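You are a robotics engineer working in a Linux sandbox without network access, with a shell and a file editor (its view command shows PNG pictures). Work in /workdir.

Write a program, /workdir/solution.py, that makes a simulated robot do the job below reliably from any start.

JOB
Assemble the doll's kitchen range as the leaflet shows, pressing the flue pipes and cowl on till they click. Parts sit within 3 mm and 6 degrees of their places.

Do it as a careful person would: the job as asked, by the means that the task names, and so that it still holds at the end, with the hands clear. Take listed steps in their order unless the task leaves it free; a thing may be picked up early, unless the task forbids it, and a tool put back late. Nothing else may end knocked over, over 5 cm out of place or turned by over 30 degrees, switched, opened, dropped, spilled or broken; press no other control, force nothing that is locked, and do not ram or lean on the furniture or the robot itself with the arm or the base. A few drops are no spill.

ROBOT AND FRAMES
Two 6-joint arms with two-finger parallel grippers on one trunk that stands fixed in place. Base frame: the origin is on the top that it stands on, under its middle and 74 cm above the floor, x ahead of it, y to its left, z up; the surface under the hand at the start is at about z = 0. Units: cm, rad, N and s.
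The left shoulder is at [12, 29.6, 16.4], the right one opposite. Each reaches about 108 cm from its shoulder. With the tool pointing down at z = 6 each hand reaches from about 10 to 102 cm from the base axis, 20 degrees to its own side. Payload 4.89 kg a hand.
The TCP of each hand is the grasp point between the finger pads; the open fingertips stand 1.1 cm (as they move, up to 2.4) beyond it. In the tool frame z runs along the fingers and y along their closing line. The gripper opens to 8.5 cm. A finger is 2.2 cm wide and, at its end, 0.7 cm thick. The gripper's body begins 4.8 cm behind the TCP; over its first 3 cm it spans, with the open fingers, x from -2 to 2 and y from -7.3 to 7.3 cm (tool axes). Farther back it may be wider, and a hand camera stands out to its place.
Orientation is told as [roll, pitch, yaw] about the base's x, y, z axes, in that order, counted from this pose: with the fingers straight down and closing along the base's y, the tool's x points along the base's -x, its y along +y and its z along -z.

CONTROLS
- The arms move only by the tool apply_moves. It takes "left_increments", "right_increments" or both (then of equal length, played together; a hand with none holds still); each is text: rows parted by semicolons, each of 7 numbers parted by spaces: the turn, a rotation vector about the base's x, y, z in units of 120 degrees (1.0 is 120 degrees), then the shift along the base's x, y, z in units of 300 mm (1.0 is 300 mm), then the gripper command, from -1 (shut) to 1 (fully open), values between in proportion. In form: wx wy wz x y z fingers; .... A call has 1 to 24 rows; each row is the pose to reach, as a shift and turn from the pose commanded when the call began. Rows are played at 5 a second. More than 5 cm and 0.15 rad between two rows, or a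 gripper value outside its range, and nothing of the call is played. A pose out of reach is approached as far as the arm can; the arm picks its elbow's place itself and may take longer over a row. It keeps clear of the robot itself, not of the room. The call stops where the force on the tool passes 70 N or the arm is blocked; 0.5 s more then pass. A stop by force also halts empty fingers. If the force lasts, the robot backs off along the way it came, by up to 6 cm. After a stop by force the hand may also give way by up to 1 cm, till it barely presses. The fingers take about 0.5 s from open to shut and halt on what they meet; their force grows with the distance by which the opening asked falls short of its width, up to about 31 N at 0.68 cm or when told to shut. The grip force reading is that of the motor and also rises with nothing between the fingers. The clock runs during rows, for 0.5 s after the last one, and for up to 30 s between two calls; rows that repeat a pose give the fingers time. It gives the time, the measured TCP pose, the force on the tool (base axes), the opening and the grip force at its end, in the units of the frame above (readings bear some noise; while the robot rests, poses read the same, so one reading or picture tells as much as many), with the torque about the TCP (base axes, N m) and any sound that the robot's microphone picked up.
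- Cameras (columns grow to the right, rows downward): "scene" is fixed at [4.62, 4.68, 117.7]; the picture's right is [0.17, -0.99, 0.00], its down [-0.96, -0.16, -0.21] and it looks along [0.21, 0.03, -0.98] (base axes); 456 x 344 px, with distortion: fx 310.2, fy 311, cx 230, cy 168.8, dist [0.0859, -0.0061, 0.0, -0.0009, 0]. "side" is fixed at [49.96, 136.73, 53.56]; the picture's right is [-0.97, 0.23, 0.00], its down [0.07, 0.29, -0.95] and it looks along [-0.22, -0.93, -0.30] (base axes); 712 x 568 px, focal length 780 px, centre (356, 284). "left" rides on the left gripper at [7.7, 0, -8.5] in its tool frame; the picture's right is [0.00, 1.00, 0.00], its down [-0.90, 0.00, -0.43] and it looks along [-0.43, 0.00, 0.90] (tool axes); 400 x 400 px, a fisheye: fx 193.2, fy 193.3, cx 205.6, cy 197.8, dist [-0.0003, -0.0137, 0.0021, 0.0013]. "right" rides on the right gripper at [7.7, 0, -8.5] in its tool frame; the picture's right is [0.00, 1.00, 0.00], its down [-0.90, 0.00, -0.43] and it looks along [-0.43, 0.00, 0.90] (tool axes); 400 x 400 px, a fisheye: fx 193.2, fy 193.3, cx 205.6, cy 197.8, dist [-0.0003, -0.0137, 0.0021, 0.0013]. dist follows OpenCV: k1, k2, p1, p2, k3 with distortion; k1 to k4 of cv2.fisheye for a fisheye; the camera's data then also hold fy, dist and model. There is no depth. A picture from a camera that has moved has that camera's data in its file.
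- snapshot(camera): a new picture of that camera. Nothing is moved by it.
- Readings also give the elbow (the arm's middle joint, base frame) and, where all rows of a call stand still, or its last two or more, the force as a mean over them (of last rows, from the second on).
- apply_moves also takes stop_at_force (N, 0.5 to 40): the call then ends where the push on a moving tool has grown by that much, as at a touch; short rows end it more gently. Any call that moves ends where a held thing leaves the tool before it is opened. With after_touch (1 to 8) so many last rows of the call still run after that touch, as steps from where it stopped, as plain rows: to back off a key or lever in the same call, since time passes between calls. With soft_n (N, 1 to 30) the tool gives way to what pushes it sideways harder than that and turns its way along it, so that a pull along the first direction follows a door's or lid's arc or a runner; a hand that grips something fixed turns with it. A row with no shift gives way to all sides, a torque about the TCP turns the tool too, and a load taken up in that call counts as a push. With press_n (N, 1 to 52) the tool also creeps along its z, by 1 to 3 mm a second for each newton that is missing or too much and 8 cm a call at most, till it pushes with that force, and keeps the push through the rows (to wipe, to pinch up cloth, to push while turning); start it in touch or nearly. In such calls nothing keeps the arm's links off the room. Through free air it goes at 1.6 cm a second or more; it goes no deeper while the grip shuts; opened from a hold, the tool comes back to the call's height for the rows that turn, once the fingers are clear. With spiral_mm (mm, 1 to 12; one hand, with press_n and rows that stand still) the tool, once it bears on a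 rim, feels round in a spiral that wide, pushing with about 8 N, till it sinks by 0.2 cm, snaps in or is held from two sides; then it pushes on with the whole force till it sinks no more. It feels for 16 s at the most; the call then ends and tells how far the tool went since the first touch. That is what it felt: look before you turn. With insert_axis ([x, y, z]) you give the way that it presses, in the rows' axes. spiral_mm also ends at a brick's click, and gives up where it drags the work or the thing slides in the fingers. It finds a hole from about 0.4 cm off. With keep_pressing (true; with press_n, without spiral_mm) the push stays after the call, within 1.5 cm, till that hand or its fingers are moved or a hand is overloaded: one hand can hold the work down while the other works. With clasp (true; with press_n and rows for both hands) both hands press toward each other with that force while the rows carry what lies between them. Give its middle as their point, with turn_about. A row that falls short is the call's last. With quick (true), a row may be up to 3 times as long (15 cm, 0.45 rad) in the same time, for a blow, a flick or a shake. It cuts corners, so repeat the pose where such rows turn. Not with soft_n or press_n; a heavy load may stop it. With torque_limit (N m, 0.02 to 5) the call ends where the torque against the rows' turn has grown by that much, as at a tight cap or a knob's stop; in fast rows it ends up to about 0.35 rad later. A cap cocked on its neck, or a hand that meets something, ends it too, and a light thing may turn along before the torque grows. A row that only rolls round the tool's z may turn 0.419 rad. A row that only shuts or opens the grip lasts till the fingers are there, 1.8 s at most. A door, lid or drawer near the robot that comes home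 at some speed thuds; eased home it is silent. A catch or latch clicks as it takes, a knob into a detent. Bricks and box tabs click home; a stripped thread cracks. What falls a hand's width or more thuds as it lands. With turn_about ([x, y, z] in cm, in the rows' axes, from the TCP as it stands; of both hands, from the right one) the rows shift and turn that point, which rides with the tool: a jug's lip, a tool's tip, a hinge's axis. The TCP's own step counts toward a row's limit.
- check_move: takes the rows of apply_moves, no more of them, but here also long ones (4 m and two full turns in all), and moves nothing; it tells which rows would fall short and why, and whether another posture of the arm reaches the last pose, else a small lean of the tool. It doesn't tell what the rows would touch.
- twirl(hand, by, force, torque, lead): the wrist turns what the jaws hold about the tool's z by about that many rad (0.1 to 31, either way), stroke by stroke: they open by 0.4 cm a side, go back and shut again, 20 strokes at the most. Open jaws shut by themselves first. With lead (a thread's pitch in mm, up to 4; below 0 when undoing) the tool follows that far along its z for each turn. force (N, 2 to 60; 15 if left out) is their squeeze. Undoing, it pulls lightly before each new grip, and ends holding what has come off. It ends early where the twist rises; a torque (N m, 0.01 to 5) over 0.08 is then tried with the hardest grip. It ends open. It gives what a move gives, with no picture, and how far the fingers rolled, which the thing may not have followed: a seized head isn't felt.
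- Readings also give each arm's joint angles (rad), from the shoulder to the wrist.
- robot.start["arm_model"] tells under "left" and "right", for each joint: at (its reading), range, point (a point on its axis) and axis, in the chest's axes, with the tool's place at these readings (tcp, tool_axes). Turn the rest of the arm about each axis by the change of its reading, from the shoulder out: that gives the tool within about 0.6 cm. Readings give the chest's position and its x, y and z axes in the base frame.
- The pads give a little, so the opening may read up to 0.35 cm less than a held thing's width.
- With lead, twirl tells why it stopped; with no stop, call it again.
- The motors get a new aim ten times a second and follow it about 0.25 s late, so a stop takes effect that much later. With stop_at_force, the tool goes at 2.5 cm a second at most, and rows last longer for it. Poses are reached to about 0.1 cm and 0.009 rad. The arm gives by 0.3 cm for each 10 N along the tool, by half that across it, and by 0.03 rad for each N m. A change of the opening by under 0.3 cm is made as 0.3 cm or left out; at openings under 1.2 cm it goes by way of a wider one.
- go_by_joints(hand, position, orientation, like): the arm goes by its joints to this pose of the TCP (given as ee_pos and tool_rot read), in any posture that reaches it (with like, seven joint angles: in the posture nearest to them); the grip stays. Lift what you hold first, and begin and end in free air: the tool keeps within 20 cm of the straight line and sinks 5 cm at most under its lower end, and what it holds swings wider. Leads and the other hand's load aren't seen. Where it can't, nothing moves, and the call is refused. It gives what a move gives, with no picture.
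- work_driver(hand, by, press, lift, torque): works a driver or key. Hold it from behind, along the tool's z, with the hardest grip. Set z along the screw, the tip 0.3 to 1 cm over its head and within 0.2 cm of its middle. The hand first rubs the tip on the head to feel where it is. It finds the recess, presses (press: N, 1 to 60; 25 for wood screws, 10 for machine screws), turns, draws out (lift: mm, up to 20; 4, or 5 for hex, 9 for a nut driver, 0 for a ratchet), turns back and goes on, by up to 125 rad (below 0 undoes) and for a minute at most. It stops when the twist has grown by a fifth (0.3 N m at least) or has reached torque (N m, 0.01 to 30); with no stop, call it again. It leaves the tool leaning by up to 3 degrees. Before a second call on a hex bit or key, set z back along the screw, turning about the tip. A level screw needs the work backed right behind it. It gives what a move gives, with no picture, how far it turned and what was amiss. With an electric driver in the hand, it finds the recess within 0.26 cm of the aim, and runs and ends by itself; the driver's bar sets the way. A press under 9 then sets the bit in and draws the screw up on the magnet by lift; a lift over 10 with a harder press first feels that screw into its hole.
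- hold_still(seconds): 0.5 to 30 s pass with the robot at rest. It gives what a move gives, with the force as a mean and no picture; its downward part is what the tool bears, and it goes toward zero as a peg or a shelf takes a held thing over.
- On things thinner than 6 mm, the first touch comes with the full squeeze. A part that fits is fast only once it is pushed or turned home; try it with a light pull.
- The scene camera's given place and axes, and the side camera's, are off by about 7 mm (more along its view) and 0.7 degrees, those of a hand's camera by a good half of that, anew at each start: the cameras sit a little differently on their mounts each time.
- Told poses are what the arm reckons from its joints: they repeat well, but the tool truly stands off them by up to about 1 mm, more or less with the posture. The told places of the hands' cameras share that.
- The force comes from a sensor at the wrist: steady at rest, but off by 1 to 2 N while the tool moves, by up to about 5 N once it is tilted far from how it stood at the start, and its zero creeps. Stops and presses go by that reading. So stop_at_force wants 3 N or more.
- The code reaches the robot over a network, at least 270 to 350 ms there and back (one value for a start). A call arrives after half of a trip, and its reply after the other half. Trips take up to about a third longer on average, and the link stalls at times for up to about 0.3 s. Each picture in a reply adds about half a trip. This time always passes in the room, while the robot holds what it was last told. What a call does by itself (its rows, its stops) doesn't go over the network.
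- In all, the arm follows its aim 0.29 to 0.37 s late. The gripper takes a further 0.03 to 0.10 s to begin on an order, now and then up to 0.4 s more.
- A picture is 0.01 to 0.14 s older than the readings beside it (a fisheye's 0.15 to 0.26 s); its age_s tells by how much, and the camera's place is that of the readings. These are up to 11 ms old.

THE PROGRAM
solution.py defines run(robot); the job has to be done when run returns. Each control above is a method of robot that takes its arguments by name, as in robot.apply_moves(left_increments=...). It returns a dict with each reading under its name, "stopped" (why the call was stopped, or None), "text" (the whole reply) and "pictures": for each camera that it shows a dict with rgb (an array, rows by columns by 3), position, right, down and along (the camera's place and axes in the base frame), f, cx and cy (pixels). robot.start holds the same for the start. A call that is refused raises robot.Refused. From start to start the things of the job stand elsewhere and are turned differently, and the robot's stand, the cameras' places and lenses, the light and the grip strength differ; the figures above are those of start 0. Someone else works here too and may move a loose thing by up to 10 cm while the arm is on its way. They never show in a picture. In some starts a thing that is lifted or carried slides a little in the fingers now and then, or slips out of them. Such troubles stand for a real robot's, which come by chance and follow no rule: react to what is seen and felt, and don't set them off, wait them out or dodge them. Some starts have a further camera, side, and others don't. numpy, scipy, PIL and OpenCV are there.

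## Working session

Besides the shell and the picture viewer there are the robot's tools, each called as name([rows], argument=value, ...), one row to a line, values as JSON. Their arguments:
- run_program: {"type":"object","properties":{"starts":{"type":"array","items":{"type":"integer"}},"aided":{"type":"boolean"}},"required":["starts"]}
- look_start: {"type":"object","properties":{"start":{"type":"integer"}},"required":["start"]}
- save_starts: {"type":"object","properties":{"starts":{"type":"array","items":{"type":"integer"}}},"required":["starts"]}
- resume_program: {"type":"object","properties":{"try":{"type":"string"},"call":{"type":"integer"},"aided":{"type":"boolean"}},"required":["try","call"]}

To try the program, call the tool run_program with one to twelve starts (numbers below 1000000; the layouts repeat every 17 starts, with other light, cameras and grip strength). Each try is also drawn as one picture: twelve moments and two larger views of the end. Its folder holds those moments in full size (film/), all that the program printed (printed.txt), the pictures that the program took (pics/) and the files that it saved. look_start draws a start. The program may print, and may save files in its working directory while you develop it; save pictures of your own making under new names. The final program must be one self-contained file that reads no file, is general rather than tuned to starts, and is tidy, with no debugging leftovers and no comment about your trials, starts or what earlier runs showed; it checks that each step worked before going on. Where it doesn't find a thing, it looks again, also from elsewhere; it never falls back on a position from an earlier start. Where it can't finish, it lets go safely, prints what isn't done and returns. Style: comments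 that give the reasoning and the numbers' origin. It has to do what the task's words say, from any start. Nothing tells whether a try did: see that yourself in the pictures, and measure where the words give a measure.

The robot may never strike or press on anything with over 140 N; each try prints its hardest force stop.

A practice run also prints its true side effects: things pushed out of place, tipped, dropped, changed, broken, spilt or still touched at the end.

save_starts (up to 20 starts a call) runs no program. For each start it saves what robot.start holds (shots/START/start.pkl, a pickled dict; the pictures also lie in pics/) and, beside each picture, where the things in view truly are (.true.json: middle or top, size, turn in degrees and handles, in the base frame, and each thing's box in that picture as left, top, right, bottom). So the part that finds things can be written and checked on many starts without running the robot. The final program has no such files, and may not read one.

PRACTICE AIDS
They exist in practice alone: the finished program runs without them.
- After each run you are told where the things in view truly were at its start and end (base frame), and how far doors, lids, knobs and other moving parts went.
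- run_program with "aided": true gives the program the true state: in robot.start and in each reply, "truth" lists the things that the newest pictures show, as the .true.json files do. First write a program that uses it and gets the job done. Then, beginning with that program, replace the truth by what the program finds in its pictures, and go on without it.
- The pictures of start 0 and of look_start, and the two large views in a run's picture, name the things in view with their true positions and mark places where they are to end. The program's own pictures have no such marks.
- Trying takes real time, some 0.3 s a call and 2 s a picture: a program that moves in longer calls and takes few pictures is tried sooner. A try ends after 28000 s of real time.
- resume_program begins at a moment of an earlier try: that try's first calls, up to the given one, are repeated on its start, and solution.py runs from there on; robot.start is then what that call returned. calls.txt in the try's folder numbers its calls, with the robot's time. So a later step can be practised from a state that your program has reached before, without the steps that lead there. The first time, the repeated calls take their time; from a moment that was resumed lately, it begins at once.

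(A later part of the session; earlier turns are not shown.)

```bash
cd /workdir; cat src/10_maths.py src/20_shapes.py src/30_models.py
```

```text
import itertools
from dataclasses import dataclass, replace
from functools import cached_property, lru_cache

import cv2
import numpy as np
from scipy import ndimage
from scipy.optimize import linear_sum_assignment
from scipy.spatial import ConvexHull
from scipy.spatial.transform import Rotation

# --------------------------------------------------------------------------
# Rigid motions. Lengths are in cm, poses are 4 x 4 matrices.
# --------------------------------------------------------------------------

X, Y, Z = np.eye(3)
DOWN = np.diag([-1.0, 1.0, -1.0])  # tool axes at roll = pitch = yaw = 0


def unit(v):
    v = np.asarray(v, float)
    return v / np.maximum(np.linalg.norm(v, axis=-1, keepdims=True), 1e-12)


def cross(u, v):
    return np.array([u[1] * v[2] - u[2] * v[1], u[2] * v[0] - u[0] * v[2], u[0] * v[1] - u[1] * v[0]])


def turn(vector):
    """Rotation matrix of a rotation vector in rad."""
    return cv2.Rodrigues(np.asarray(vector, float))[0]


def about(axis, degrees):
    return turn(unit(axis) * np.radians(degrees))


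def turn_vector(matrix):
    return Rotation.from_matrix(matrix[:3, :3]).as_rotvec()


def pose(position=(0, 0, 0), rotation=np.eye(3)):
    matrix = np.eye(4)
    matrix[:3, :3], matrix[:3, 3] = rotation, position
    return matrix


def inverse(a):
    return pose(-a[:3, :3].T @ a[:3, 3], a[:3, :3].T)


def apply(a, points):
    return np.asarray(points, float) @ a[:3, :3].T + a[:3, 3]


def shifted(a, shift):
    return pose(a[:3, 3] + shift, a[:3, :3])


def turned(a, rotation, centre):
    """Pose a, turned about a point that is given in the outer frame."""
    return pose(centre + rotation @ (a[:3, 3] - centre), rotation @ a[:3, :3])


def gap(a, b):
    """Distance in cm and angle in degrees between two poses."""
    cosine = (np.trace(a[:3, :3].T @ b[:3, :3]) - 1) / 2
    return np.linalg.norm(a[:3, 3] - b[:3, 3]), np.degrees(np.arccos(np.clip(cosine, -1, 1)))


def between(a, b, share):
    rotation = turn(share * turn_vector(b[:3, :3] @ a[:3, :3].T)) @ a[:3, :3]
    return pose(a[:3, 3] + share * (b[:3, 3] - a[:3, 3]), rotation)


def twist(a, b, centre):
    """The shift of a point and the turn about it that take pose a to pose b."""
    return np.concatenate([apply(b, centre) - apply(a, centre), turn_vector(b[:3, :3] @ a[:3, :3].T)])


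def twisted(a, change, centre):
    return shifted(turned(a, turn(change[3:]), apply(a, centre)), change[:3])


def angle(u, v):
    return np.degrees(np.arccos(np.clip(unit(u) @ unit(v), -1, 1)))


def swing(u, v):
    """The shortest rotation that takes direction u to direction v."""
    axis = cross(u, v)
    return about(axis if np.linalg.norm(axis) > 1e-9 else cross(u, [0.6, 0.8, 0.1]), angle(u, v))


# --------------------------------------------------------------------------
# Shapes: unions of boxes and cones, less holes. They give the edges that a
# camera would see, the colour along each ray and the distance to a point.
# --------------------------------------------------------------------------

class Box:
    def __init__(self, xs, ys, zs, paint, at=np.eye(4)):
        corners = np.sort(np.array([xs, ys, zs], float), axis=1)
        self.at = at @ pose(corners.mean(axis=1))
        self.half = (corners[:, 1] - corners[:, 0]) / 2
        self.paint = paint

    def span(self, eye, rays):
        """Where the rays enter and leave the solid."""
        rays = np.where(np.abs(rays) < 1e-9, 1e-9, rays)
        middle, reach = -eye / rays, self.half / np.abs(rays)
        near, far = middle - reach, middle + reach
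        return (np.maximum(np.maximum(near[:, 0], near[:, 1]), near[:, 2]),
                np.minimum(np.minimum(far[:, 0], far[:, 1]), far[:, 2]))

    def normals(self, points):
        return np.eye(3)[np.argmax(np.abs(points) - self.half, axis=1)] * np.sign(points)

    def distance(self, points):
        out = np.abs(points) - self.half
        return np.linalg.norm(np.maximum(out, 0), axis=-1) + np.minimum(out.max(axis=-1), 0)

    def creases(self, step):
        points, tangents = [], []
        for axis in range(3):
            along = spread(self.half[axis], step)
            for signs in itertools.product((-1, 1), repeat=2):
                line = np.tile(np.insert(signs, axis, 0) * self.half, (len(along), 1))
                line[:, axis] = along
                points.append(line)
                tangents.append(np.tile(np.eye(3)[axis], (len(along), 1)))
        return np.vstack(points), np.vstack(tangents)

    def limbs(self, eye, step):
        return np.zeros((0, 3)), np.zeros((0, 3))


class Cone:
    def __init__(self, zs, radii, paint, at=np.eye(4)):
        self.at = at @ pose([0, 0, (zs[0] + zs[1]) / 2])
        self.radius = (radii[0] + radii[1]) / 2
        self.slope = (radii[1] - radii[0]) / (zs[1] - zs[0])
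        self.half = np.array([max(radii), max(radii), abs(zs[1] - zs[0]) / 2])
        self.paint = paint

    def span(self, eye, rays):
        rise = np.where(np.abs(rays[:, 2]) < 1e-9, 1e-9, rays[:, 2])
        middle, reach = -eye[2] / rise, self.half[2] / np.abs(rise)
        radius, growth = self.radius + self.slope * eye[2], self.slope * rise
        a = rays[:, 0] ** 2 + rays[:, 1] ** 2 - growth ** 2 + 1e-12
        b = rays[:, :2] @ eye[:2] - radius * growth
        square = b ** 2 - a * (eye[:2] @ eye[:2] - radius ** 2)
        root = np.sqrt(np.maximum(square, 0)) / np.abs(a)
        first, second = -b / a - root, -b / a + root
        # A ray that is steeper than the cone's side stays in it to one end.
        near = np.where(a > 0, first, np.where(growth > 0, second, -np.inf))
        far = np.where(a > 0, second, np.where(growth > 0, np.inf, first))
        far = np.where((square < 0) & (a > 0), -np.inf, far)
        return np.maximum(near, middle - reach), np.minimum(far, middle + reach)

    def outside(self, points):
        side = np.hypot(points[..., 0], points[..., 1]) - self.radius - self.slope * points[..., 2]
        return side / np.hypot(1, self.slope), np.abs(points[..., 2]) - self.half[2]

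    def normals(self, points):
        side, end = self.outside(points)
        outward = unit(unit(points * [1, 1, 0]) - self.slope * Z)
        return np.where((side > end)[:, None], outward, np.sign(points[:, 2:]) * Z)

    def distance(self, points):
        side, end = self.outside(points)
        return np.hypot(np.maximum(side, 0), np.maximum(end, 0)) + np.minimum(np.maximum(side, end), 0)

    def creases(self, step):
        points, tangents = [], []
        for z in (-self.half[2], self.half[2]):
            radius = self.radius + self.slope * z
            angles = spread(np.pi, step / max(radius, step))
            ring = np.column_stack([np.cos(angles), np.sin(angles), 0 * angles])
            points.append(radius * ring + z * Z)
            tangents.append(np.cross(Z, ring))
        return np.vstack(points), np.vstack(tangents)

    def limbs(self, eye, step):
        """The two lines along which the side turns away from the eye."""
        cosine = (self.radius + self.slope * eye[2]) / max(np.hypot(eye[0], eye[1]), 1e-9)
        z = spread(self.half[2], step / np.hypot(1, self.slope))[:, None]
        points, tangents = [], []
        for sign in (-1, 1):
            bearing = np.arctan2(eye[1], eye[0]) + sign * np.arccos(np.clip(cosine, -1, 1))
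            outward = np.array([np.cos(bearing), np.sin(bearing), 0])
            points.append((self.radius + self.slope * z) * outward + z * Z)
            tangents.append(np.tile(unit(self.slope * outward + Z), (len(z), 1)))
        return np.vstack(points), np.vstack(tangents)


def spread(half, step):
    """Evenly spaced values in -half..half, about a step apart."""
    count = max(1, int(2 * half / step + 0.487))
    return ((np.arange(count) + 0.5) / count * 2 - 1) * half


def lathe(profile, paint, at=np.eye(4)):
    """Cones through a list of (height, radius) about the z axis."""
    return [Cone((a[0], b[0]), (a[1], b[1]), paint, at)
            for a, b in zip(profile, profile[1:]) if b[0] != a[0]]


def wire(points, radius, paint):
    """Rods from point to point."""
    points = np.array(points, float)
    return [Cone((0, np.linalg.norm(b - a)), (radius, radius), paint, pose(a, swing(Z, b - a)))
            for a, b in zip(points, points[1:])]


class Shape:
    def __init__(self, solids, holes=(), step=0.16):
        self.solids, self.holes, self.step = list(solids), list(holes), step
        self.members = self.solids + self.holes
        self.into = [inverse(s.at) for s in self.members]
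        self.paints = np.array([s.paint for s in self.members])
        creases = [s.creases(step) for s in self.members]
        self.points = np.vstack([apply(s.at, c[0]) for s, c in zip(self.members, creases)])
        self.tangents = np.vstack([c[1] @ s.at[:3, :3].T for s, c in zip(self.members, creases)])
        self.skin = self.points[np.abs(self.distance(self.points)) < 0.005]
        self.low, self.high = self.skin.min(axis=0), self.skin.max(axis=0)
        self.centre = (self.low + self.high) / 2
        self.radius = np.linalg.norm(self.skin - self.centre, axis=1).max() + step

    def distance(self, points):
        each = [s.distance(apply(into, points)) for s, into in zip(self.members, self.into)]
        result = np.min(each[:len(self.solids)], axis=0)
        for hole in each[len(self.solids):]:
            result = np.maximum(result, -hole)
        return result

    def edges(self, eye):
        points, tangents = [self.points], [self.tangents]
        for solid, into in zip(self.members, self.into):
            if isinstance(solid, Cone):
                p, t = solid.limbs(apply(into, eye), self.step)
                points.append(apply(solid.at, p))
                tangents.append(t @ solid.at[:3, :3].T)
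        return np.vstack(points), np.vstack(tangents)

    def cast(self, eye, rays):
        """Depth of the first hit along each unit ray, and the member hit."""
        spans = [s.span(apply(into, eye), rays @ s.at[:3, :3]) for s, into in zip(self.members, self.into)]
        count = len(self.solids)
        near, far = np.array([s[0] for s in spans[:count]]), np.array([s[1] for s in spans[:count]])
        member = np.repeat(np.arange(count)[:, None], len(rays), axis=1)
        for index, (enter, leave) in enumerate(spans[count:], count):
            within = (near > enter) & (near < leave)
            near, member = np.where(within, leave, near), np.where(within, index, member)
        near = np.where((near < far) & (near > 0), near, np.inf)
        first, columns = np.argmin(near, axis=0), np.arange(len(rays))
        return near[first, columns], member[first, columns]

    def normals(self, points, member):
        result = np.zeros_like(points)
        for index in np.unique(member):
            solid, chosen = self.members[index], member == index
            sign = 1 if index < len(self.solids) else -1
            result[chosen] = sign * solid.normals(apply(self.into[index], points[chosen])) @ solid.at[:3, :3].T
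        return result
# --------------------------------------------------------------------------
# The kit and the workplace, as measured in the hand cameras' pictures.
# The range's frame: origin under the middle of its body on the board's top,
# x to its back, y to the left (the fire box's side), z up.
# --------------------------------------------------------------------------

BOARD_TOP = 0.9
PLINTH, FLOOR, LEDGE, WALL_TOP, HOB_TOP = 1.13, 2.8, 4.6, 8.4, 9.0  # heights in the range
FIRE_Y, OVEN_Y, INSIDE_X, GROOVE_X = 3.7, -2.4, 0.24, -2.42  # middles in the range
HOB_X, HOLE_X, HOLE_Y, FLUE_X = -0.04, -0.75, 4.12, 1.96  # the hob's middle, its holes and its pin
PIN = 0.9  # length of the pins that take the flue's parts
FORWARD = about(Y, -90)  # takes z to the range's front


def range_shape():
    tall = (FLOOR, WALL_TOP)
    solids = [Box((-6.2, 4.35), (-9.05, 9.05), (0, PLINTH), "slate"),
              Box((-2.8, 2.8), (-6.2, 6.2), (2.4, FLOOR), "green"),
              Box((-4.2, -2.8), (1.75, 5.7), (2.4, FLOOR), "green"),  # apron
              Box((-2.8, -2.02), (1.5, 5.9), (4.35, LEDGE), "green"),  # sill
              Box((2.5, 2.8), (-6.2, 6.2), tall, "green")]
    solids += [Box((-2.8, 2.8), ys, tall, "green") for ys in ((-6.2, -5.9), (1.1, 1.5), (5.9, 6.2))]
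    for ys in ((-5.9, -5.5), (0.7, 1.1), (1.5, 1.9), (5.5, 5.9)):  # lips of the grooves
        solids += [Box(xs, ys, tall, "green") for xs in ((-2.8, -2.62), (-2.2, -2.02))]
    solids += [Box((-2.02, 2.5), ys, (FLOOR, LEDGE), "black") for ys in ((1.5, 1.9), (5.5, 5.9))]
    rim = pose([INSIDE_X, OVEN_Y, FLOOR])
    for s in (-1, 1):
        solids += [Box((1.25 * s, 1.65 * s), (-2.57, 2.57), (0, 0.3), "black", rim),
                   Box((-1.25, 1.25), (2.17 * s, 2.57 * s), (0, 0.3), "black", rim)]
    return Shape(solids, step=0.2)


RANGE = range_shape()
BOARD = Shape([Box((-7.7, 24.3), (-39, 39), (-BOARD_TOP, 0), "board")], step=1.0)
# Two slotted holders and two pegs are fixed on the board.
SLOT_DEPTH = 1.2


def holder(x, y, length, slot):
    """Four walls round a slot that is 0.36 wide."""
    return Shape([Box(xs, ys, (0, SLOT_DEPTH), "wood", pose([x, y, 0], about(Z, a))) for a in (0, 180)
                  for xs, ys in (((0.18, 0.79), (-length / 2, length / 2)), ((-0.18, 0.18), (slot / 2, length / 2)))])


HOLDERS = {holder(4.78, 23, 5.62, 4.42): 4.42, holder(12.28, 25, 8.2, 7): 7}  # with their slots' lengths
FIXTURES = [*HOLDERS, *(Shape([Cone((0, 0.85), (0.42, 0.42), "wood", pose([4.8, y, 0]))]) for y in (-22.5, -29.5))]
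# The leaflet leans back by 36 degrees behind the board; this is the room it may take.
LEAFLET = Shape([Box((0, 20), (-32, 27), (0, 34), "paper", pose([24.3, 0, -BOARD_TOP], about(Y, 36)))], step=4)
# In the base frame: the walls, the shelf over the table's back, and the feet of the mast and the arms.
ROOM = Shape([Box((72, 90), (-80, 100), (0, 120), "wall"), Box((-60, 90), (-80, -61.5), (0, 120), "wall"),
              Box((45, 90), (-80, 100), (68, 120), "wall")], step=20)
MAST = Shape([Cone((0, 4.8), (5.3, 5.3), "robot"), Cone((4.8, 9), (4.6, 3.4), "robot"),
              Box((-7, 7), (-2.8, 2.8), (8.5, 12), "robot")], step=0.5)
FEET = [Shape([Cone((0, 3), (8.3, 8.3), "robot", pose([6, y, 0]))], step=0.5) for y in (-42, 42)]


# Where a pinch's middle may lie on the pad, from its end and from its middle line, and what that costs.
BITES = ((0.8, 0, 0), (0.55, 0, 0.3), (0.55, 0.5, 0.6), (0.55, -0.5, 0.6), (0.3, 0, 1), (0.35, 0.75, 1.3), (0.35, -0.75, 1.3))


@dataclass(eq=False)
class Pinch:
    """Two opposite faces that the pads can take: their middle, the closing
    line and the width. Round or sloping faces let the pads climb off."""
    point: tuple
    axis: np.ndarray
    width: float
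    room: float = 1.0  # how much wider the jaws open on their way to it
    cost: float = 0.0
    short: float = 0.0  # the fingers are in the way for so much of the way in


@dataclass(eq=False)
class Part:
    name: str
    shape: Shape
    seat: tuple  # where the middle of its underside ends, in the range
    order: int  # in how many turns about its z it looks the same
    pinches: list
    travel: float  # the straight way in, from where it first comes close
    play: float  # how far it may be off to the side on that way
    wires: list = ()  # thin handles on a round body; only they tell how it is turned
    out: tuple = (0, 0, 1)  # the way in, reversed
    tipped: tuple = (0, 0)  # degrees and height at which it is let go, where no finger fits behind it
    clicks: bool = False
    push: tuple = None  # where the shut fingertips are when they push it home
    top: float = 0  # its height in the middle, if the fingertips can rub it into place
    host: str = None  # the part that it is centred on, if not the range
    glossy: Shape = None  # the kettle as it looks on pale ground, which its rim mirrors

    def __post_init__(self):
        self.is_door = "door" in self.name
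        self.lead = 1.5 if self.out[2] else 0.6  # the hand waits so far before the way in
        self.turns = [pose(rotation=about(Z, 360 * i / self.order)) for i in range(self.order)]
        self.plain = replace(self, order=ROUND, wires=(), glossy=None) if self.wires else self
        if self.wires:
            self.shape = Shape(self.shape.solids + self.wires, self.shape.holes)

    def figure(self, at):
        """What is measured once the turn is known. The pot's handles are too thin to show two edges."""
        return self.plain.shape if self.glossy is None else self.glossy if at[2, 3] < 5 else self.shape

    def let_go(self, pinch):
        """The pose in the range at which the fingers leave it."""
        degrees, height = self.tipped
        at = turned(np.eye(4), about(Y, -degrees), self.shape.low * X)
        return shifted(at, np.add(self.seat, height * Z + pinch.short * np.array(self.out)))


ROUND = 24


def knob(at, scale):
    profile = [(0, 0.16), (0.43, 0.16), (0.43, 0.4), (0.9, 0.4), (1.03, 0.24)]
    return lathe(np.array(profile) * scale, "brass", pose(at, FORWARD))


def door(name, width, height, knob_y, seat):
    shape = Shape([Box((-0.15, 0.15), (-width / 2, width / 2), (0, height), "cream"),
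                   *knob((-0.15, knob_y, height / 2), (0.95, 0.88))])
    pinches = [Pinch((-0.78, knob_y, height / 2), Y, 0.7, 1.2, 1.0, height - 1.3),  # face up: by its knob
               Pinch((0, 0.6 - width / 2, height / 2), Z, height),  # face down: by its ends, where the knob props it up
               Pinch((0, 1.7 - width / 2, height / 2), Z, height, 0.7, 1.0),
               Pinch((0, 0, height - 0.3), X, 0.3, 1.4),  # upright: by its faces
               Pinch((0, -0.9, height - 0.4), X, 0.3, 1.4, 0.3, 0.5),  # on its side: by its faces, nearer to the upper corner
               Pinch((0, 0.45 - width / 2, height - 0.45), X, 0.3, 1.4, 1.5, 1.5)]
    return Part(name, shape, seat, 1, pinches, height, 0.06, push=(0, 0, height))


def pipe(name, length, paint, height, host):
    profile = [(0, 0.82), (0.52, 0.82), (0.52, 0.75), (length - 0.3, 0.75), (length - 0.3, 0.81), (length, 0.81)]
    shape = Shape(lathe(profile, paint) + pin(pose([0, 0, length])), [Cone((-0.003, 1), (0.55, 0.55), paint)])
    pinches = [Pinch((0, 0, z), Y, 1.5, 1.0, abs(z - 0.6 * length) / 3) for z in np.arange(length - 0.9, 0.8, -0.9)]
    return Part(name, shape, (FLUE_X, 0, height), ROUND, pinches, PIN, 0.12,
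                clicks=True, push=(0, 0, length + PIN), host=host)


def pin(at):
    return lathe([(0, 0.5), (0.67, 0.5), (PIN, 0.37)], "silver", at)


def kit():
    bars = [Box((c - 0.2, c + 0.2), (-1.8, 1.8), (0, 0.3), "black", pose(rotation=about(Z, a)))
            for c in (-0.96, 0, 0.96) for a in (0, 90)]
    walls = [Box((1.8, 2.1), (-2.1, 2.1), (0, 1.3), "black", pose(rotation=about(Z, a))) for a in range(0, 360, 90)]
    tin = [Box((-1, 1), (-1.5, 1.5), (1.37, 1.87), "loaf"), Box((-0.64, 0.64), (-1.87, 1.87), (1.37, 1.87), "loaf"),
           Box((-1.15, 1.15), (-2.07, 2.07), (0, 1.37), "silver")]
    pan = Shape([Box((0.2, 4.9), (-1.5, 1.5), (0, 0.2), "black"), Box((-0.27, 0), (-1.7, 1.7), (0, 1.75), "cream"),
                 *(Box(xs, (-1.5, 1.5), (0, 1.2), "black") for xs in ((0, 0.2), (4.9, 5.1))),
                 *(Box((0, 5.1), (1.5 * s, 1.7 * s), (0, 1.2), "black") for s in (-1, 1)),
                 *knob((-0.27, 0, 0.82), (1.32, 1.15))])
    hob = Shape([Box((-2.92, 2.92), (-6.62, 6.62), (0.47, 1.07), "black"), *pin(pose([FLUE_X - HOB_X, 0, 1.07])),
                 *(Box((-1.88, 2.44), (5.5 * s, 5.78 * s), (0, 0.47), "black") for s in (-1, 1))],
                [Cone((0.467, 1.073), (1.3, 1.3), "black", pose([HOLE_X - HOB_X, HOLE_Y * s, 0])) for s in (-1, 0, 1)])
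    cowl = Shape(lathe([(0, 0.83), (1.2, 0.83), (1.2, 1.15), (1.38, 1.15), (2.08, 0.18)], "black"),
                 [Cone((-0.003, 1), (0.55, 0.55), "black")])
    pot = Shape(lathe([(0, 1.1), (0.4, 1.1), (0.4, 1.4), (0.6, 1.55), (2.6, 1.55)], "copper"),
                [Cone((0.71, 2.603), (1.35, 1.35), "lining"), Cone((0.7, 0.72), (1.35, 1.35), "copper")])
    handle = np.array([(-0.39, 1.55, 2.19), (-0.39, 1.88, 2.19), (0.39, 1.88, 2.19), (0.39, 1.55, 2.19)])
    cover = lathe([(0, 1.08), (0.4, 1.08), (0.4, 1.55), (0.62, 1.55), (0.72, 0.37), (1.23, 0.37),
                   (1.23, 0.6), (2.0, 0.6), (2.15, 0.42)], "silver")
    lid = (lathe([(0, 1.2), (0.5, 1.2), (0.5, 1.55), (0.7, 1.55), (1.08, 0.3)], "copper")
           + lathe([(1.08, 0.3), (1.28, 0.3), (1.28, 0.49), (1.9, 0.49)], "black"))
    kettle, trimmed = (lathe([(0, 1.05), (0.35, 1.05), (0.35, 1.4 - less), (0.8, 1.6 - less), (1.8, 1.59 - less),
                              (2.42, 1.32 - less), (2.78, 0.2)], "blue") for less in (0, 0.09))
    spout = wire([(0, -1.55, 1.5), (0, -1.97, 1.84), (0, -2.2, 2.49)], 0.18, "blue")
    bow = wire([(0, 1.07 * np.cos(a), 2.53 + 1.5 * np.sin(a)) for a in np.linspace(0, np.pi, 9)], 0.14, "black")
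    return [  # in the leaflet's order; within a step, the oven door and the pot go first, to have room for the fingers
        Part("grate", Shape(bars + walls), (INSIDE_X, FIRE_Y, LEDGE), 4,
             [Pinch((-1.95, 0, 1.0), X, 0.3, 1.0), Pinch((0, 0, 0.65), X, 4.2, 1.0, 2.0)], 3.8, 0.1, top=0.3),
        Part("loaf tin", Shape(tin), (INSIDE_X, OVEN_Y, FLOOR), 2,
             [Pinch((0, 0, 1.15), X, 2.3), Pinch((0, 0, 0.9), Y, 4.14, 1.0, 1.0)], 6.0, 0.1, tipped=(20, 0.03), top=2.1),
        Part("coal", Shape(lathe([(0, 1.6), (0.88, 1.6), (1.44, 1.13), (1.68, 0.8)], "coal")),
             (INSIDE_X, FIRE_Y, LEDGE + 0.3), ROUND, [Pinch((0, 0, 0.8), X, 3.17)], 3.0, 0.2, tipped=(25, 0.9), top=1.7),
        Part("ash pan", pan, (-2.8, FIRE_Y, FLOOR), 1,
             [Pinch((0, 0, 1.0), Y, 3.44, short=2.0), *(Pinch((x, 0, 0.9), Y, 3.44, 0.9, 0.5, 5.1) for x in (2.2, 3.8)),
              *(Pinch((2.5, y, 0.95), Y, 0.2, 1.1, 1.0, 5.1) for y in (-1.6, 1.6))],
             5.1, 0.1, out=(-1, 0, 0), push=(-2.7, 0, 0.45)),
        door("oven door", 6.87, 5.56, -2.32, (GROOVE_X, OVEN_Y, FLOOR)),
        door("fire door", 4.26, 3.78, -1.08, (GROOVE_X, FIRE_Y, LEDGE)),
        Part("hob", hob, (HOB_X, 0, WALL_TOP - 0.47), 1, [Pinch((0, 0, 0.85), X, 5.8)], 0.5, 0.1),
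        pipe("long pipe", 5.2, "black", HOB_TOP, "hob"),
        pipe("brass pipe", 2.8, "brass", HOB_TOP + 5.2, "long pipe"),
        Part("cowl", cowl, (FLUE_X, 0, HOB_TOP + 8), ROUND, [Pinch((0, 0, 1.28), Y, 2.28)], PIN, 0.12,
             clicks=True, push=(0, 0, 2.08), host="brass pipe"),
        Part("pot", pot, (HOLE_X, 0, HOB_TOP - 0.4), 2,
             [Pinch((0, 0, 1.9), about(Z, a) @ X, 3.1, 1.5 if abs(a) > 40 else 1.0, 0.3 * bool(a % 90)) for a in range(-60, 91, 30)],
             0.5, 0.15, wire(handle, 0.06, "brass") + wire(handle * [1, -1, 1], 0.06, "brass"), host="hob"),
        Part("cover", Shape(cover), (HOLE_X, HOLE_Y, HOB_TOP - 0.4), ROUND,
             [Pinch((0, 0, 1.65), Y, 1.2), Pinch((0, 0, 0.5), Y, 3.1, 1.0, 2.0)], 0.5, 0.15, host="hob"),
        Part("kettle", Shape(kettle), (HOLE_X, -HOLE_Y, HOB_TOP - 0.4), 1,
             [*(Pinch((0, 0, 1.4), about(Z, a) @ X, 3.2, 1.0, abs(a) / 100) for a in (0, -30, 30)), Pinch((0, 0, 3.95), X, 0.4, 1.4, 2.5)],
             0.5, 0.15, spout + bow, host="hob", glossy=Shape(trimmed + spout + bow)),
        Part("lid", Shape(lid), (HOLE_X, 0, HOB_TOP + 1.7), ROUND,
             [Pinch((0, 0, 1.62), Y, 0.98), Pinch((0, 0, 0.6), Y, 3.1, 1.0, 2.0)], 0.5, 0.12, host="pot"),
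    ]
```

```bash
cd /workdir; cat src/40_robot.py src/50_space.py
```

```text
# --------------------------------------------------------------------------
# The robot: its hands, its arms and the calls that move them.
# --------------------------------------------------------------------------

class Trouble(Exception):
    """A step went wrong in a way that a new look and a new try may mend."""


class Stuck(Trouble):
    """No step was found, so that a new try is likely to end the same way."""


WIDE = 8.52  # the jaws' full opening
MOUNT = pose([7.68, 0, -8.45], np.array([[0, 1, 0], [-0.9028, 0, -0.43], [-0.43, 0, 0.9028]]).T)


def finger_tip(opening):
    """How far the fingertips stand beyond the TCP: they swing on links of 5.75 cm."""
    return np.sqrt(5.749 ** 2 - (opening / 2 - 0.57) ** 2) - 3.3


def finger_links(opening):
    """The three links behind the finger on the +y side, as ends in (y, z), and their half width in x."""
    h, joint = opening / 2, finger_tip(opening) - 4.45
    elbow = (h + 2.35, joint - 0.35)
    return [((h + 1.3, joint + 0.25), elbow, 1.3), ((1.27, -7.8), (h + 0.75, joint), 1.95),
            ((h + 2.5, joint - 0.65), (5.5 + 0.17 * h, -6.35 - 0.55 * h), 1.3)]


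@lru_cache(maxsize=None)
def hand_shape(opening):
    """The hand in its tool frame. The steps on a finger's back were found by touch."""
    solids = [Box((-2, 2), (-3.6, 3.6), (-7.8, -4.8), "robot"), Cone((-16, -7.8), (4.2, 4.2), "robot"),
              Box((-5.6, -3), (-2, 2), (-11, -7), "robot"), Box((-1.4, 1.4), (-1.4, 1.4), (-2.7, -0.1), "robot", MOUNT)]
    for side in (np.eye(4), pose(rotation=about(Z, 180))):
        tip = side @ pose([0, opening / 2, finger_tip(opening)])
        solids += [Box((-1.1, 1.1), (0, 0.68), (-3.75, 0), "robot", tip),
                   Box((-0.75, 0.75), (0.68, 1.08), (-3.9, -0.55), "robot", tip),
                   Box((-0.75, 0.75), (1.08, 1.38), (-3.9, -0.85), "robot", tip)]
        for a, b, half in finger_links(opening):
            a, b = np.array([0, *a]), np.array([0, *b])
            solids.append(Box((-half, half), (-0.55, 0.55), (-0.45, np.linalg.norm(b - a) + 0.45), "robot",
                              side @ pose(a, about(X, np.degrees(np.arctan2(a[1] - b[1], b[2] - a[2]))))))
    return Shape(solids, step=0.25)


def beads(a, b, count, radius):
    """A row of balls, each as x, y, z and radius."""
    share = np.linspace(0, 1, count)[:, None]
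    return np.column_stack([np.asarray(a) * (1 - share) + np.asarray(b) * share, np.full(count, radius)])


def moved_balls(a, balls):
    return np.column_stack([apply(a, balls[:, :3]), balls[:, 3]])


@lru_cache(maxsize=None)
def hand_balls(opening):
    """A rougher and slightly larger hand, for ways through the air."""
    h, tip = opening / 2, finger_tip(opening)
    balls = [beads((0, 0, -8.5), (0, 0, -14), 3, 4.0), beads((-4.3, 0, -8), (-4.3, 0, -10), 2, 2.0),
             beads((8.2, 0, -9.6), (5.5, 0, -10.8), 2, 2.1)]
    for s, x in itertools.product((-1, 1), (-0.55, 0.55)):
        balls.append(beads((x, s * (h + 0.55), tip - 0.55), (x, s * (h + 0.7), tip - 3.3), 4, 0.8))
        balls += [beads((2 * x, s * a[0], a[1]), (2 * x, s * b[0], b[1]), 3, 0.9) for a, b, _ in finger_links(opening)]
    return np.vstack(balls)


def ball_gaps(a, b):
    """Least gap between balls a (..., n, 4) and balls b (..., m, 4)."""
    squares = sum((a[..., :, None, i] - b[..., None, :, i]) ** 2 for i in range(3))
    return (np.sqrt(squares) - a[..., :, None, 3] - b[..., None, :, 3]).min(axis=(-1, -2))


# The camera mast as the controller keeps clear of it, found with check_move.
POLE = np.vstack([beads((0, 0, 1), (0, 0, 7), 3, 3.8), beads((0, 0, 9), (-15, 0, 82), 26, 2.2)])


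class Kinematics:
    """Closed-form kinematics of one arm, in the posture that it starts in.
    The lengths are those between the axes of robot.start["arm_model"]."""

    UPPER, FORE, OFFSET, WRIST, TOOL, SHOULDER = 42.5, 39.2, 13.4, 10.0, 24.2, 13.8

    def __init__(self, name, start):
        model = start["arm_model"][name]
        self.side = 1.0 if name == "right" else -1.0
        self.base = np.array(start["chest position"]) + model["point"][0]
        self.limits = np.delete(np.array(model["range"]), 2, axis=0)
        self.limits[2, 0], self.limits[4] = 0.3, (0.35, np.pi - 0.35)  # away from the stretched elbow and wrist

    def bearings(self, heading):
        cosine, sine = np.cos(heading), np.sin(heading)
        return np.array([cosine, sine, 0]), self.side * np.array([-sine, cosine, 0])

    def chain(self, q):
        ahead, across = self.bearings(self.side * q[0])

        def leaning(a):
            return np.sin(a) * ahead + np.cos(a) * Z

        elbow = self.base + self.UPPER * leaning(q[1])
        wrist = elbow + self.FORE * leaning(q[1] + q[2])
        link = leaning(q[1] + q[2] - q[3] + np.pi / 2)
        z = np.sin(q[4]) * leaning(q[1] + q[2] - q[3] + np.pi) + np.cos(q[4]) * across
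        x = turn(self.side * q[5] * z) @ -link
        position = wrist + self.OFFSET * across + self.WRIST * link + self.TOOL * z
        return pose(position, np.column_stack([x, cross(z, x), z])), across, elbow, wrist, link

    def forward(self, q):
        return self.chain(q)[0]

    def balls(self, q):
        """The arm as balls: 0-2 the foot, 3-14 the shoulder and
        upper arm, 15-27 the elbow and forearm, 28-38 the wrist."""
        tool, across, elbow, wrist, link = self.chain(q)
        base, z, second = self.base, tool[:3, 2], wrist + self.OFFSET * across
        third = second + self.WRIST * link
        return np.vstack([
            beads(base - 14 * Z, base + 2 * Z, 3, 6.7), beads(base + 4 * across, base + 15.8 * across, 3, 6.0),
            beads(base + self.SHOULDER * across, elbow + self.SHOULDER * across, 9, 5.3),
            beads(elbow + 2 * across, elbow + 15 * across, 3, 5.9), beads(elbow, wrist, 10, 4.3),
            beads(wrist - 2 * across, second - across, 4, 4.4), beads(second - link, third, 3, 4.6),
            beads(third - 2 * z, third + 9 * z, 4, 4.2)])

    def solve(self, tool, margin=0.05):
        """The joint angles of a pose, or None where it is out of reach."""
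        s, z = self.side, tool[:3, 2]
        third = tool[:3, 3] - self.TOOL * z - self.base
        radius = np.hypot(third[0], third[1])
        if radius < self.OFFSET + 2:
            return None
        heading = np.arctan2(third[1], third[0]) - s * np.arcsin(self.OFFSET / radius)
        ahead, across = self.bearings(heading)
        link = s * unit(cross(z, across))
        wrist = third - self.WRIST * link
        out, up = wrist @ ahead, wrist[2]
        cosine = (out ** 2 + up ** 2 - self.UPPER ** 2 - self.FORE ** 2) / (2 * self.UPPER * self.FORE)
        if abs(cosine) > 0.995:
            return None
        bend = np.arccos(cosine)
        lean = np.arctan2(out, up) - np.arctan2(self.FORE * np.sin(bend), self.UPPER + self.FORE * cosine)
        pitch = lean + bend + np.pi / 2 - np.arctan2(link @ ahead, link[2])
        pitch = (pitch - self.limits[3, 0]) % (2 * np.pi) + self.limits[3, 0]
        roll = s * np.arctan2(cross(-link, tool[:3, 0]) @ z, -link @ tool[:3, 0])
        q = np.array([s * heading, lean, bend, pitch, np.arccos(np.clip(z @ across, -1, 1)), roll])
        return q if np.all((q > self.limits[:, 0] + margin) & (q < self.limits[:, 1] - margin)) else None


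def straight(a, b, step):
    """Rows from one pose to another, at most a step and 6 degrees apart."""
    distance, degrees = gap(a, b)
    count = int(max(1, np.ceil(distance / step), np.ceil(degrees / 6)))
    return [between(a, b, i / count) for i in range(1, count + 1)]


class Arm:
    # Where an arm waits while the other works: the left turns its shoulder
    # away from the parts; the right has the wall beside it and can't.
    PARKED = {"left": (-2.6, -0.2, 1.6, 1.4, np.pi / 2, 0), "right": (-0.55, -0.3, 1.9, 1.6, np.pi / 2, 0)}

    def __init__(self, robot, name):
        self.robot, self.name = robot, name
        self.kinematics = Kinematics(name, robot.start)
        self.read(robot.start)
        self.parked = self.kinematics.forward(self.PARKED[name])
        self.parked_balls = self.balls(self.parked, WIDE)[:39]
        self.mount = MOUNT  # the camera on the tool, until it is calibrated
        self.aim = self.tool  # the commanded pose, which the rows count from
        self.opening = WIDE  # as commanded
        self.load = None  # the part in the jaws and its pose in the tool frame
        self.clicks = 0  # how many have been heard
        self.caution = 0  # more room that is left to the robot itself, once the controller has held the arm back
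        self.other = None

    def read(self, reply):
        rotation = Rotation.from_euler("xyz", reply[self.name + "_tool_rot"]).as_matrix() @ DOWN
        self.tool = pose(reply[self.name + "_ee_pos"], rotation)
        self.joints = np.delete(reply[self.name + "_joint angles"], 2)  # the third reading is no joint
        self.width = reply[self.name + "_width"]
        self.force = np.array(reply[self.name + "_ft_force"])

    def balls(self, tool, opening):
        q = self.kinematics.solve(tool, margin=-0.1)
        return np.vstack([self.kinematics.balls(self.joints if q is None else q), moved_balls(tool, hand_balls(round(opening, 1)))])

    def self_clearance(self, balls):
        """Room that is left before the controller would hold the arm back, for balls
        (..., n, 4) of arm and hand. The margins are those that check_move shows."""
        moving, hand = balls[..., 6:, :], balls[..., 39:, :]
        return np.min([ball_gaps(moving, self.other.parked_balls) - 3.0, ball_gaps(moving, POLE) - 0.8,
                       ball_gaps(balls[..., 32:, :], balls[..., :15, :]) - 3.2,
                       ball_gaps(hand, balls[..., 18:27, :]) - 2.5], axis=0) - self.caution

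    def turns(self, rows):
        """The rows' rotation vectors. Beyond half a turn they go on growing, so that they don't jump."""
        vectors = [np.zeros(3)]
        for row in rows:
            vector = turn_vector(row[:3, :3] @ self.aim[:3, :3].T)
            vectors.append(min(vector, vector - 2 * np.pi * unit(vector), key=lambda v: np.linalg.norm(v - vectors[-1])))
        return vectors[1:]

    def call(self, control, rows, **options):
        numbers = [[*vector / np.radians(120), *(row[:3, 3] - self.aim[:3, 3]) / 30, 2 * self.opening / WIDE - 1]
                   for row, vector in zip(rows, self.turns(rows))]
        options[self.name + "_increments"] = "; ".join(" ".join(f"{value:.5f}" for value in row) for row in numbers)
        try:
            return control(**options)
        except self.robot.Refused as refusal:
            raise Trouble(f"a move was refused: {refusal}") from refusal

    def can_play(self, rows):
        """Asks the controller, whose idea of the robot's own room is not quite that of the balls.
        Near a full turn a rotation vector's direction is unsteady, so the asking ends at 4.5 rad."""
        count = np.argmax(np.append(np.linalg.norm(self.turns(rows), axis=1) > 4.5, True))
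        calls = (count + 23) // 24  # a call takes 24 rows, but they may be far apart
        return all("fall short" not in self.call(self.robot.check_move, rows[first:count:calls])["text"] for first in range(calls))

    def play(self, rows, **options):
        """Moves the tool through poses. Tells whether a touch stopped it."""
        for first in range(0, len(rows), 24):
            chunk = rows[first:first + 24]
            reply = self.call(self.robot.apply_moves, chunk, **options)
            self.read(reply)
            self.clicks += "snap" in reply["text"] or "click" in reply["text"]
            stopped, short = reply["stopped"], "out of reach" in reply["text"]
            self.aim = self.tool if stopped or short else chunk[-1]
            if stopped and "stop_at_force" in options and "force on the tool changed" in stopped:
                return True
            if stopped:
                raise Trouble(stopped)
            if short and gap(self.tool, chunk[-1])[0] > 0.3:
                self.caution = min(2, self.caution + 1)
                raise Trouble(f"the {self.name} arm fell short")
        return False

    def line(self, target, step=1.5):
        """Goes straight to a pose; a last row at rest lets the arm catch up."""
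        return self.play(straight(self.aim, target, step) + [target])

    def home_in(self, target, lead):
        """Comes to a pose over the last stretch `lead`. The joints stick and leave the tool up
        to 0.5 mm and 0.4 degrees off, so it moves on in steps, each aimed off by what was missing."""
        self.line(shifted(target, -lead))
        for share in (1, 2 / 3, 1 / 3):
            missing = twist(self.tool, shifted(target, -share * lead), np.zeros(3))
            self.play([twisted(shifted(self.aim, lead / 3), 0.7 * missing, np.zeros(3))] * 2)
            trace(missing)

    def feel(self, direction, distance, force=4, slow=(0, 0.6)):
        """Moves until it touches, and tells whether it did. A stop comes 0.3 s late, so on
        the first and last stretch that are to be slow, rows of 1 mm keep the overshoot at 5 N."""
        stops = [0.0]
        while stops[-1] < distance:
            stops.append(min(distance, stops[-1] + (0.1 if not slow[0] <= stops[-1] <= distance - slow[1] - 0.4 else 0.4)))
        return self.play([shifted(self.aim, direction * stop) for stop in stops[1:] + stops[-1:]], stop_at_force=force)

    def set_jaws(self, opening):
        self.opening = float(np.clip(opening, 0, WIDE))
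        self.play([self.aim] * 2)


# --------------------------------------------------------------------------
# Free space. An obstacle is a shape with its pose in the base frame.
# --------------------------------------------------------------------------

TABLE = Shape([Box((-10, 74), (-60, 75), (-5, 0), "table")], step=20)
CRUISE = 5.3  # above the tallest loose part, wherever someone may have put it
OPEN = 1.5  # the arm lags and cuts corners, so it needs this much room on long ways
AT_EASE = np.array([0.1, 1.7, 1.8, np.pi / 2])  # the four middle joints of an arm that is drawn in and points down


def distances(obstacles, points, reach):
    """Distance from points (n, 3) to the nearest obstacle, as far as a reach."""
    result = np.full(len(points), float(reach))
    for shape, at in obstacles:
        local = (points - at[:3, 3]) @ at[:3, :3]
        near = np.all((local > shape.low - reach) & (local < shape.high + reach), axis=1)
        if near.any():
            result[near] = np.minimum(result[near], shape.distance(local[near]))
    return result


def ball_clearance(obstacles, balls):
    """Least gap to the obstacles, for balls (..., n, 4)."""
    flat = balls.reshape(-1, 4)
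    return (distances(obstacles, flat[:, :3], 8) - flat[:, 3]).reshape(balls.shape[:-1]).min(axis=-1)


def gaps(obstacles, shape, at, reach):
    """A shape's gaps to the obstacles within a reach. Solids first meet with an
    edge of one of them, so the edges of each are tried against the other."""
    skin, centre = apply(at, shape.skin), apply(at, shape.centre)
    for other, place in obstacles:
        local = apply(inverse(place), centre)
        if np.linalg.norm(local - np.clip(local, other.low, other.high)) < shape.radius + reach:
            yield distances([(other, place)], skin, reach).min()
            yield distances([(shape, at)], apply(place, other.skin), reach).min()


def room(obstacles, shape, at, reach):
    return min(gaps(obstacles, shape, at, reach), default=reach)


def is_clear(obstacles, shape, at, margin):
    return all(each >= margin for each in gaps(obstacles, shape, at, margin + 0.01))


def can_stand(arm, tool, opening, obstacles):
    """Whether the arm reaches a pose, a centimetre clear of the robot and with its links clear of the room."""
    if arm.kinematics.solve(tool) is None:
        return False
    balls = arm.balls(tool, opening)
    return arm.self_clearance(balls) > 1 and ball_clearance(obstacles, balls[6:39]) > OPEN


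def clearances(arm, poses, obstacles):
    """For each pose, the room that is left above CRUISE, beyond OPEN and to the robot itself."""
    own = np.array([arm.balls(p, arm.width) for p in poses])
    balls = own
    if arm.load:
        part, held = arm.load
        points = apply(held, part.shape.skin[::max(1, len(part.shape.skin) // 40)])
        load = np.column_stack([points, np.full(len(points), 0.3)])
        balls = np.concatenate([own, [moved_balls(p, load) for p in poses]], axis=1)
    return np.column_stack([(balls[:, 39:, 2] - balls[:, 39:, 3]).min(axis=1) - CRUISE,
                            ball_clearance(obstacles, balls[:, 6:]) - OPEN, arm.self_clearance(own)])


def exits(arm, tool, obstacles):
    """Poses in the open that the hand and its load reach from a pose on a straight line, the
    steepest first. Their room may not shrink on it, and has to grow after a slot's depth."""
    shapes = [(hand_shape(round(arm.width, 1)), np.eye(4))] + ([(arm.load[0].plain.shape, arm.load[1])] if arm.load else [])

    def tightest(at):
        return min(room(obstacles, shape, at @ held, 0.8) for shape, held in shapes)

    def follow(way):
        lost = 0
        for distance in (0.4, 0.8, 1.3, *range(2, 15)):
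            at = shifted(tool, distance * way)
            here = tightest(at)
            if arm.kinematics.solve(at, 0) is None or here < min(0.5, first + 0.15 * max(0, distance - 1.5)) - 0.06:
                return []
            *spare, own = clearances(arm, [at], obstacles)[0]
            lost += 0.8 - here + 0.1 * max(0, 2 - own) + 0.02
            if min(spare) >= 0:
                return [(lost, at)]
        return []

    if clearances(arm, [tool], obstacles)[0, :2].min() > -0.1:
        yield tool
    first = tightest(tool)
    for slant in (0, 30, 60, 90):
        found = [end for bearing in range(0, 360, 45 if slant else 360) for end in follow(about(Z, bearing) @ about(Y, slant) @ Z)]
        yield from (at for _, at in sorted(found, key=lambda end: end[0]))


def leg(arm, a, b):
    """Closely spaced poses from a to b: straight if only the height differs, else by the joints."""
    qa, qb = arm.kinematics.solve(a, -0.1), arm.kinematics.solve(b, -0.1)
    if qa is None or qb is None:
        return None
    distance, degrees = gap(a, b)
    if degrees < 0.1 and np.linalg.norm(a[:2, 3] - b[:2, 3]) < 0.01:
        return [a] + straight(a, b, 0.7)
    count = int(max(distance / 0.7, np.abs(qb - qa).max() / 0.03, abs(qb[0] - qa[0]) / 0.015)) + 2
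    return [a] + [arm.kinematics.forward(q) for q in np.linspace(qa, qb, count)[1:-1]] + [b]


def rows_along(poses):
    """Rows within the limits of apply_moves, shorter towards both ends of a leg."""
    rows, last = [], poses[0]
    for here, following in zip(poses[1:], poses[2:]):
        to_end = min(gap(here, end)[0] + gap(here, end)[1] / 6 for end in (poses[0], poses[-1]))
        distance, degrees = gap(last, following)
        if distance > min(4.4, 1.8 + 0.7 * to_end) or degrees > 8.2:
            rows.append(here)
            last = here
    return rows + [poses[-1]]


def detours(kinematics, start, end, is_free):
    """Stops on the way between two poses. Trees of random steps grow from both until
    they see each other. They tend to where there is most room."""
    random, ends = np.random.default_rng(0), [kinematics.solve(p, -0.1) for p in (start, end)]
    trees = [[(q, [p])] for q, p in zip(ends, (start, end)) if q is not None]
    for side in (0, 1) * 200 if len(trees) == 2 else ():
        aim = ends[side] + random.uniform() ** 3 * (ends[1 - side] - ends[side])
        aim[1:5] += random.uniform() * (AT_EASE - aim[1:5])
        aim += random.normal(0, 0.3, 6)
        q, way = min(trees[side], key=lambda node: np.linalg.norm(node[0] - aim))
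        stop = kinematics.forward(q + random.uniform(0.2, 1) * (aim - q))
        q = kinematics.solve(stop)
        if q is not None and stop[2, 2] < -0.3 and is_free(way[-1], stop):
            trees[side].append((q, way + [stop]))
            rest = min(trees[1 - side], key=lambda node: np.linalg.norm(node[0] - q))[1]
            if is_free(stop, rest[-1]):
                stops = (way + [stop] + rest[::-1])[::1 - 2 * side]
                for i in range(len(stops) - 2, 0, -1):
                    if is_free(stops[i - 1], stops[i + 1]):
                        del stops[i]
                yield stops


def open_ways(arm, start, end, obstacles):
    """Rows from one pose in the open to another: over the lowest height that is free, else by a detour.
    They stay in the open, and a centimetre from the controller's limit unless the ends are nearer."""
    least = np.min([*clearances(arm, [start, end], obstacles), (0, 0, 1)], axis=0) - 0.2

    def is_free(a, b):
        poses = leg(arm, a, b)
        return poses is not None and all(
            all(arm.kinematics.solve(p, 0) is not None for p in some) and np.all(clearances(arm, some, obstacles) > least)
            for some in (poses[-2::-8], poses[1::2]))

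    heights = min(start[2, 3], end[2, 3]) + np.array([0, 3, 6, 10, 14, 19])
    arches = ([start, *(shifted(p, Z * (height - p[2, 3])) for p in (start, end) if height > p[2, 3] + 0.01), end] for height in heights)
    for stops in itertools.chain((stops for stops in arches if all(map(is_free, stops, stops[1:]))),
                                 detours(arm.kinematics, start, end, is_free)):
        yield [row for a, b in zip(stops, stops[1:]) for row in rows_along(leg(arm, a, b))] + [end]


def ways_to(arm, target, obstacles):
    """Rows from the open, where the hand is, to a pose that may lie in a tight place."""
    for gate in itertools.islice(exits(arm, target, obstacles), 4):
        for rows in itertools.islice(open_ways(arm, arm.aim, gate, obstacles), 4):
            yield rows if gate is target else rows + straight(gate, target, 1.0) + [target]


def viewpoints(arm, point, distance, toward, obstacles):
    """Poses from which the hand's camera sees a point, unhidden and above the
    fingers in its picture. Those from the given direction and near the hand come first."""
    options = []
    hiding = [thing for thing in obstacles if distances([thing], point[None], 2)[0] > 1.5]
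    slants = [np.eye(3)] + [about(Z, a) @ about(Y, b) for b in (15, 30, 45) for a in range(0, 360, 45)]
    for slant, roll, farther in itertools.product(slants, range(0, 360, 30), (0, 5, 12)):
        axes = swing(Z, toward) @ slant @ about(Z, roll) @ DOWN
        eye = point - (distance + farther) * axes[:, 2]
        tool = pose(eye - axes @ arm.mount[:3, 3], axes)
        joints = arm.kinematics.solve(tool, 0.1) if axes[2, 2] < -0.45 else None
        if joints is not None:
            cost = angle(-axes[:, 2], toward) / 10 + farther / 3 + 0.5 * np.abs(joints - arm.joints).sum()
            options.append((cost, eye, tool))
    for _, eye, tool in sorted(options, key=lambda option: option[0]):
        if not can_stand(arm, tool, WIDE, obstacles):
            continue
        balls = arm.balls(tool, arm.width)
        sight = beads(point + 2.5 * unit(eye - point), eye, 16, 0.7)
        if (arm.self_clearance(balls) > 1.5 and ball_clearance(obstacles, balls[39:]) > OPEN and ball_clearance(hiding, sight) > 0
                and ball_gaps(sight, np.vstack([balls[:28], arm.other.parked_balls, POLE[3:]])) > 0.5):
            yield tool
```

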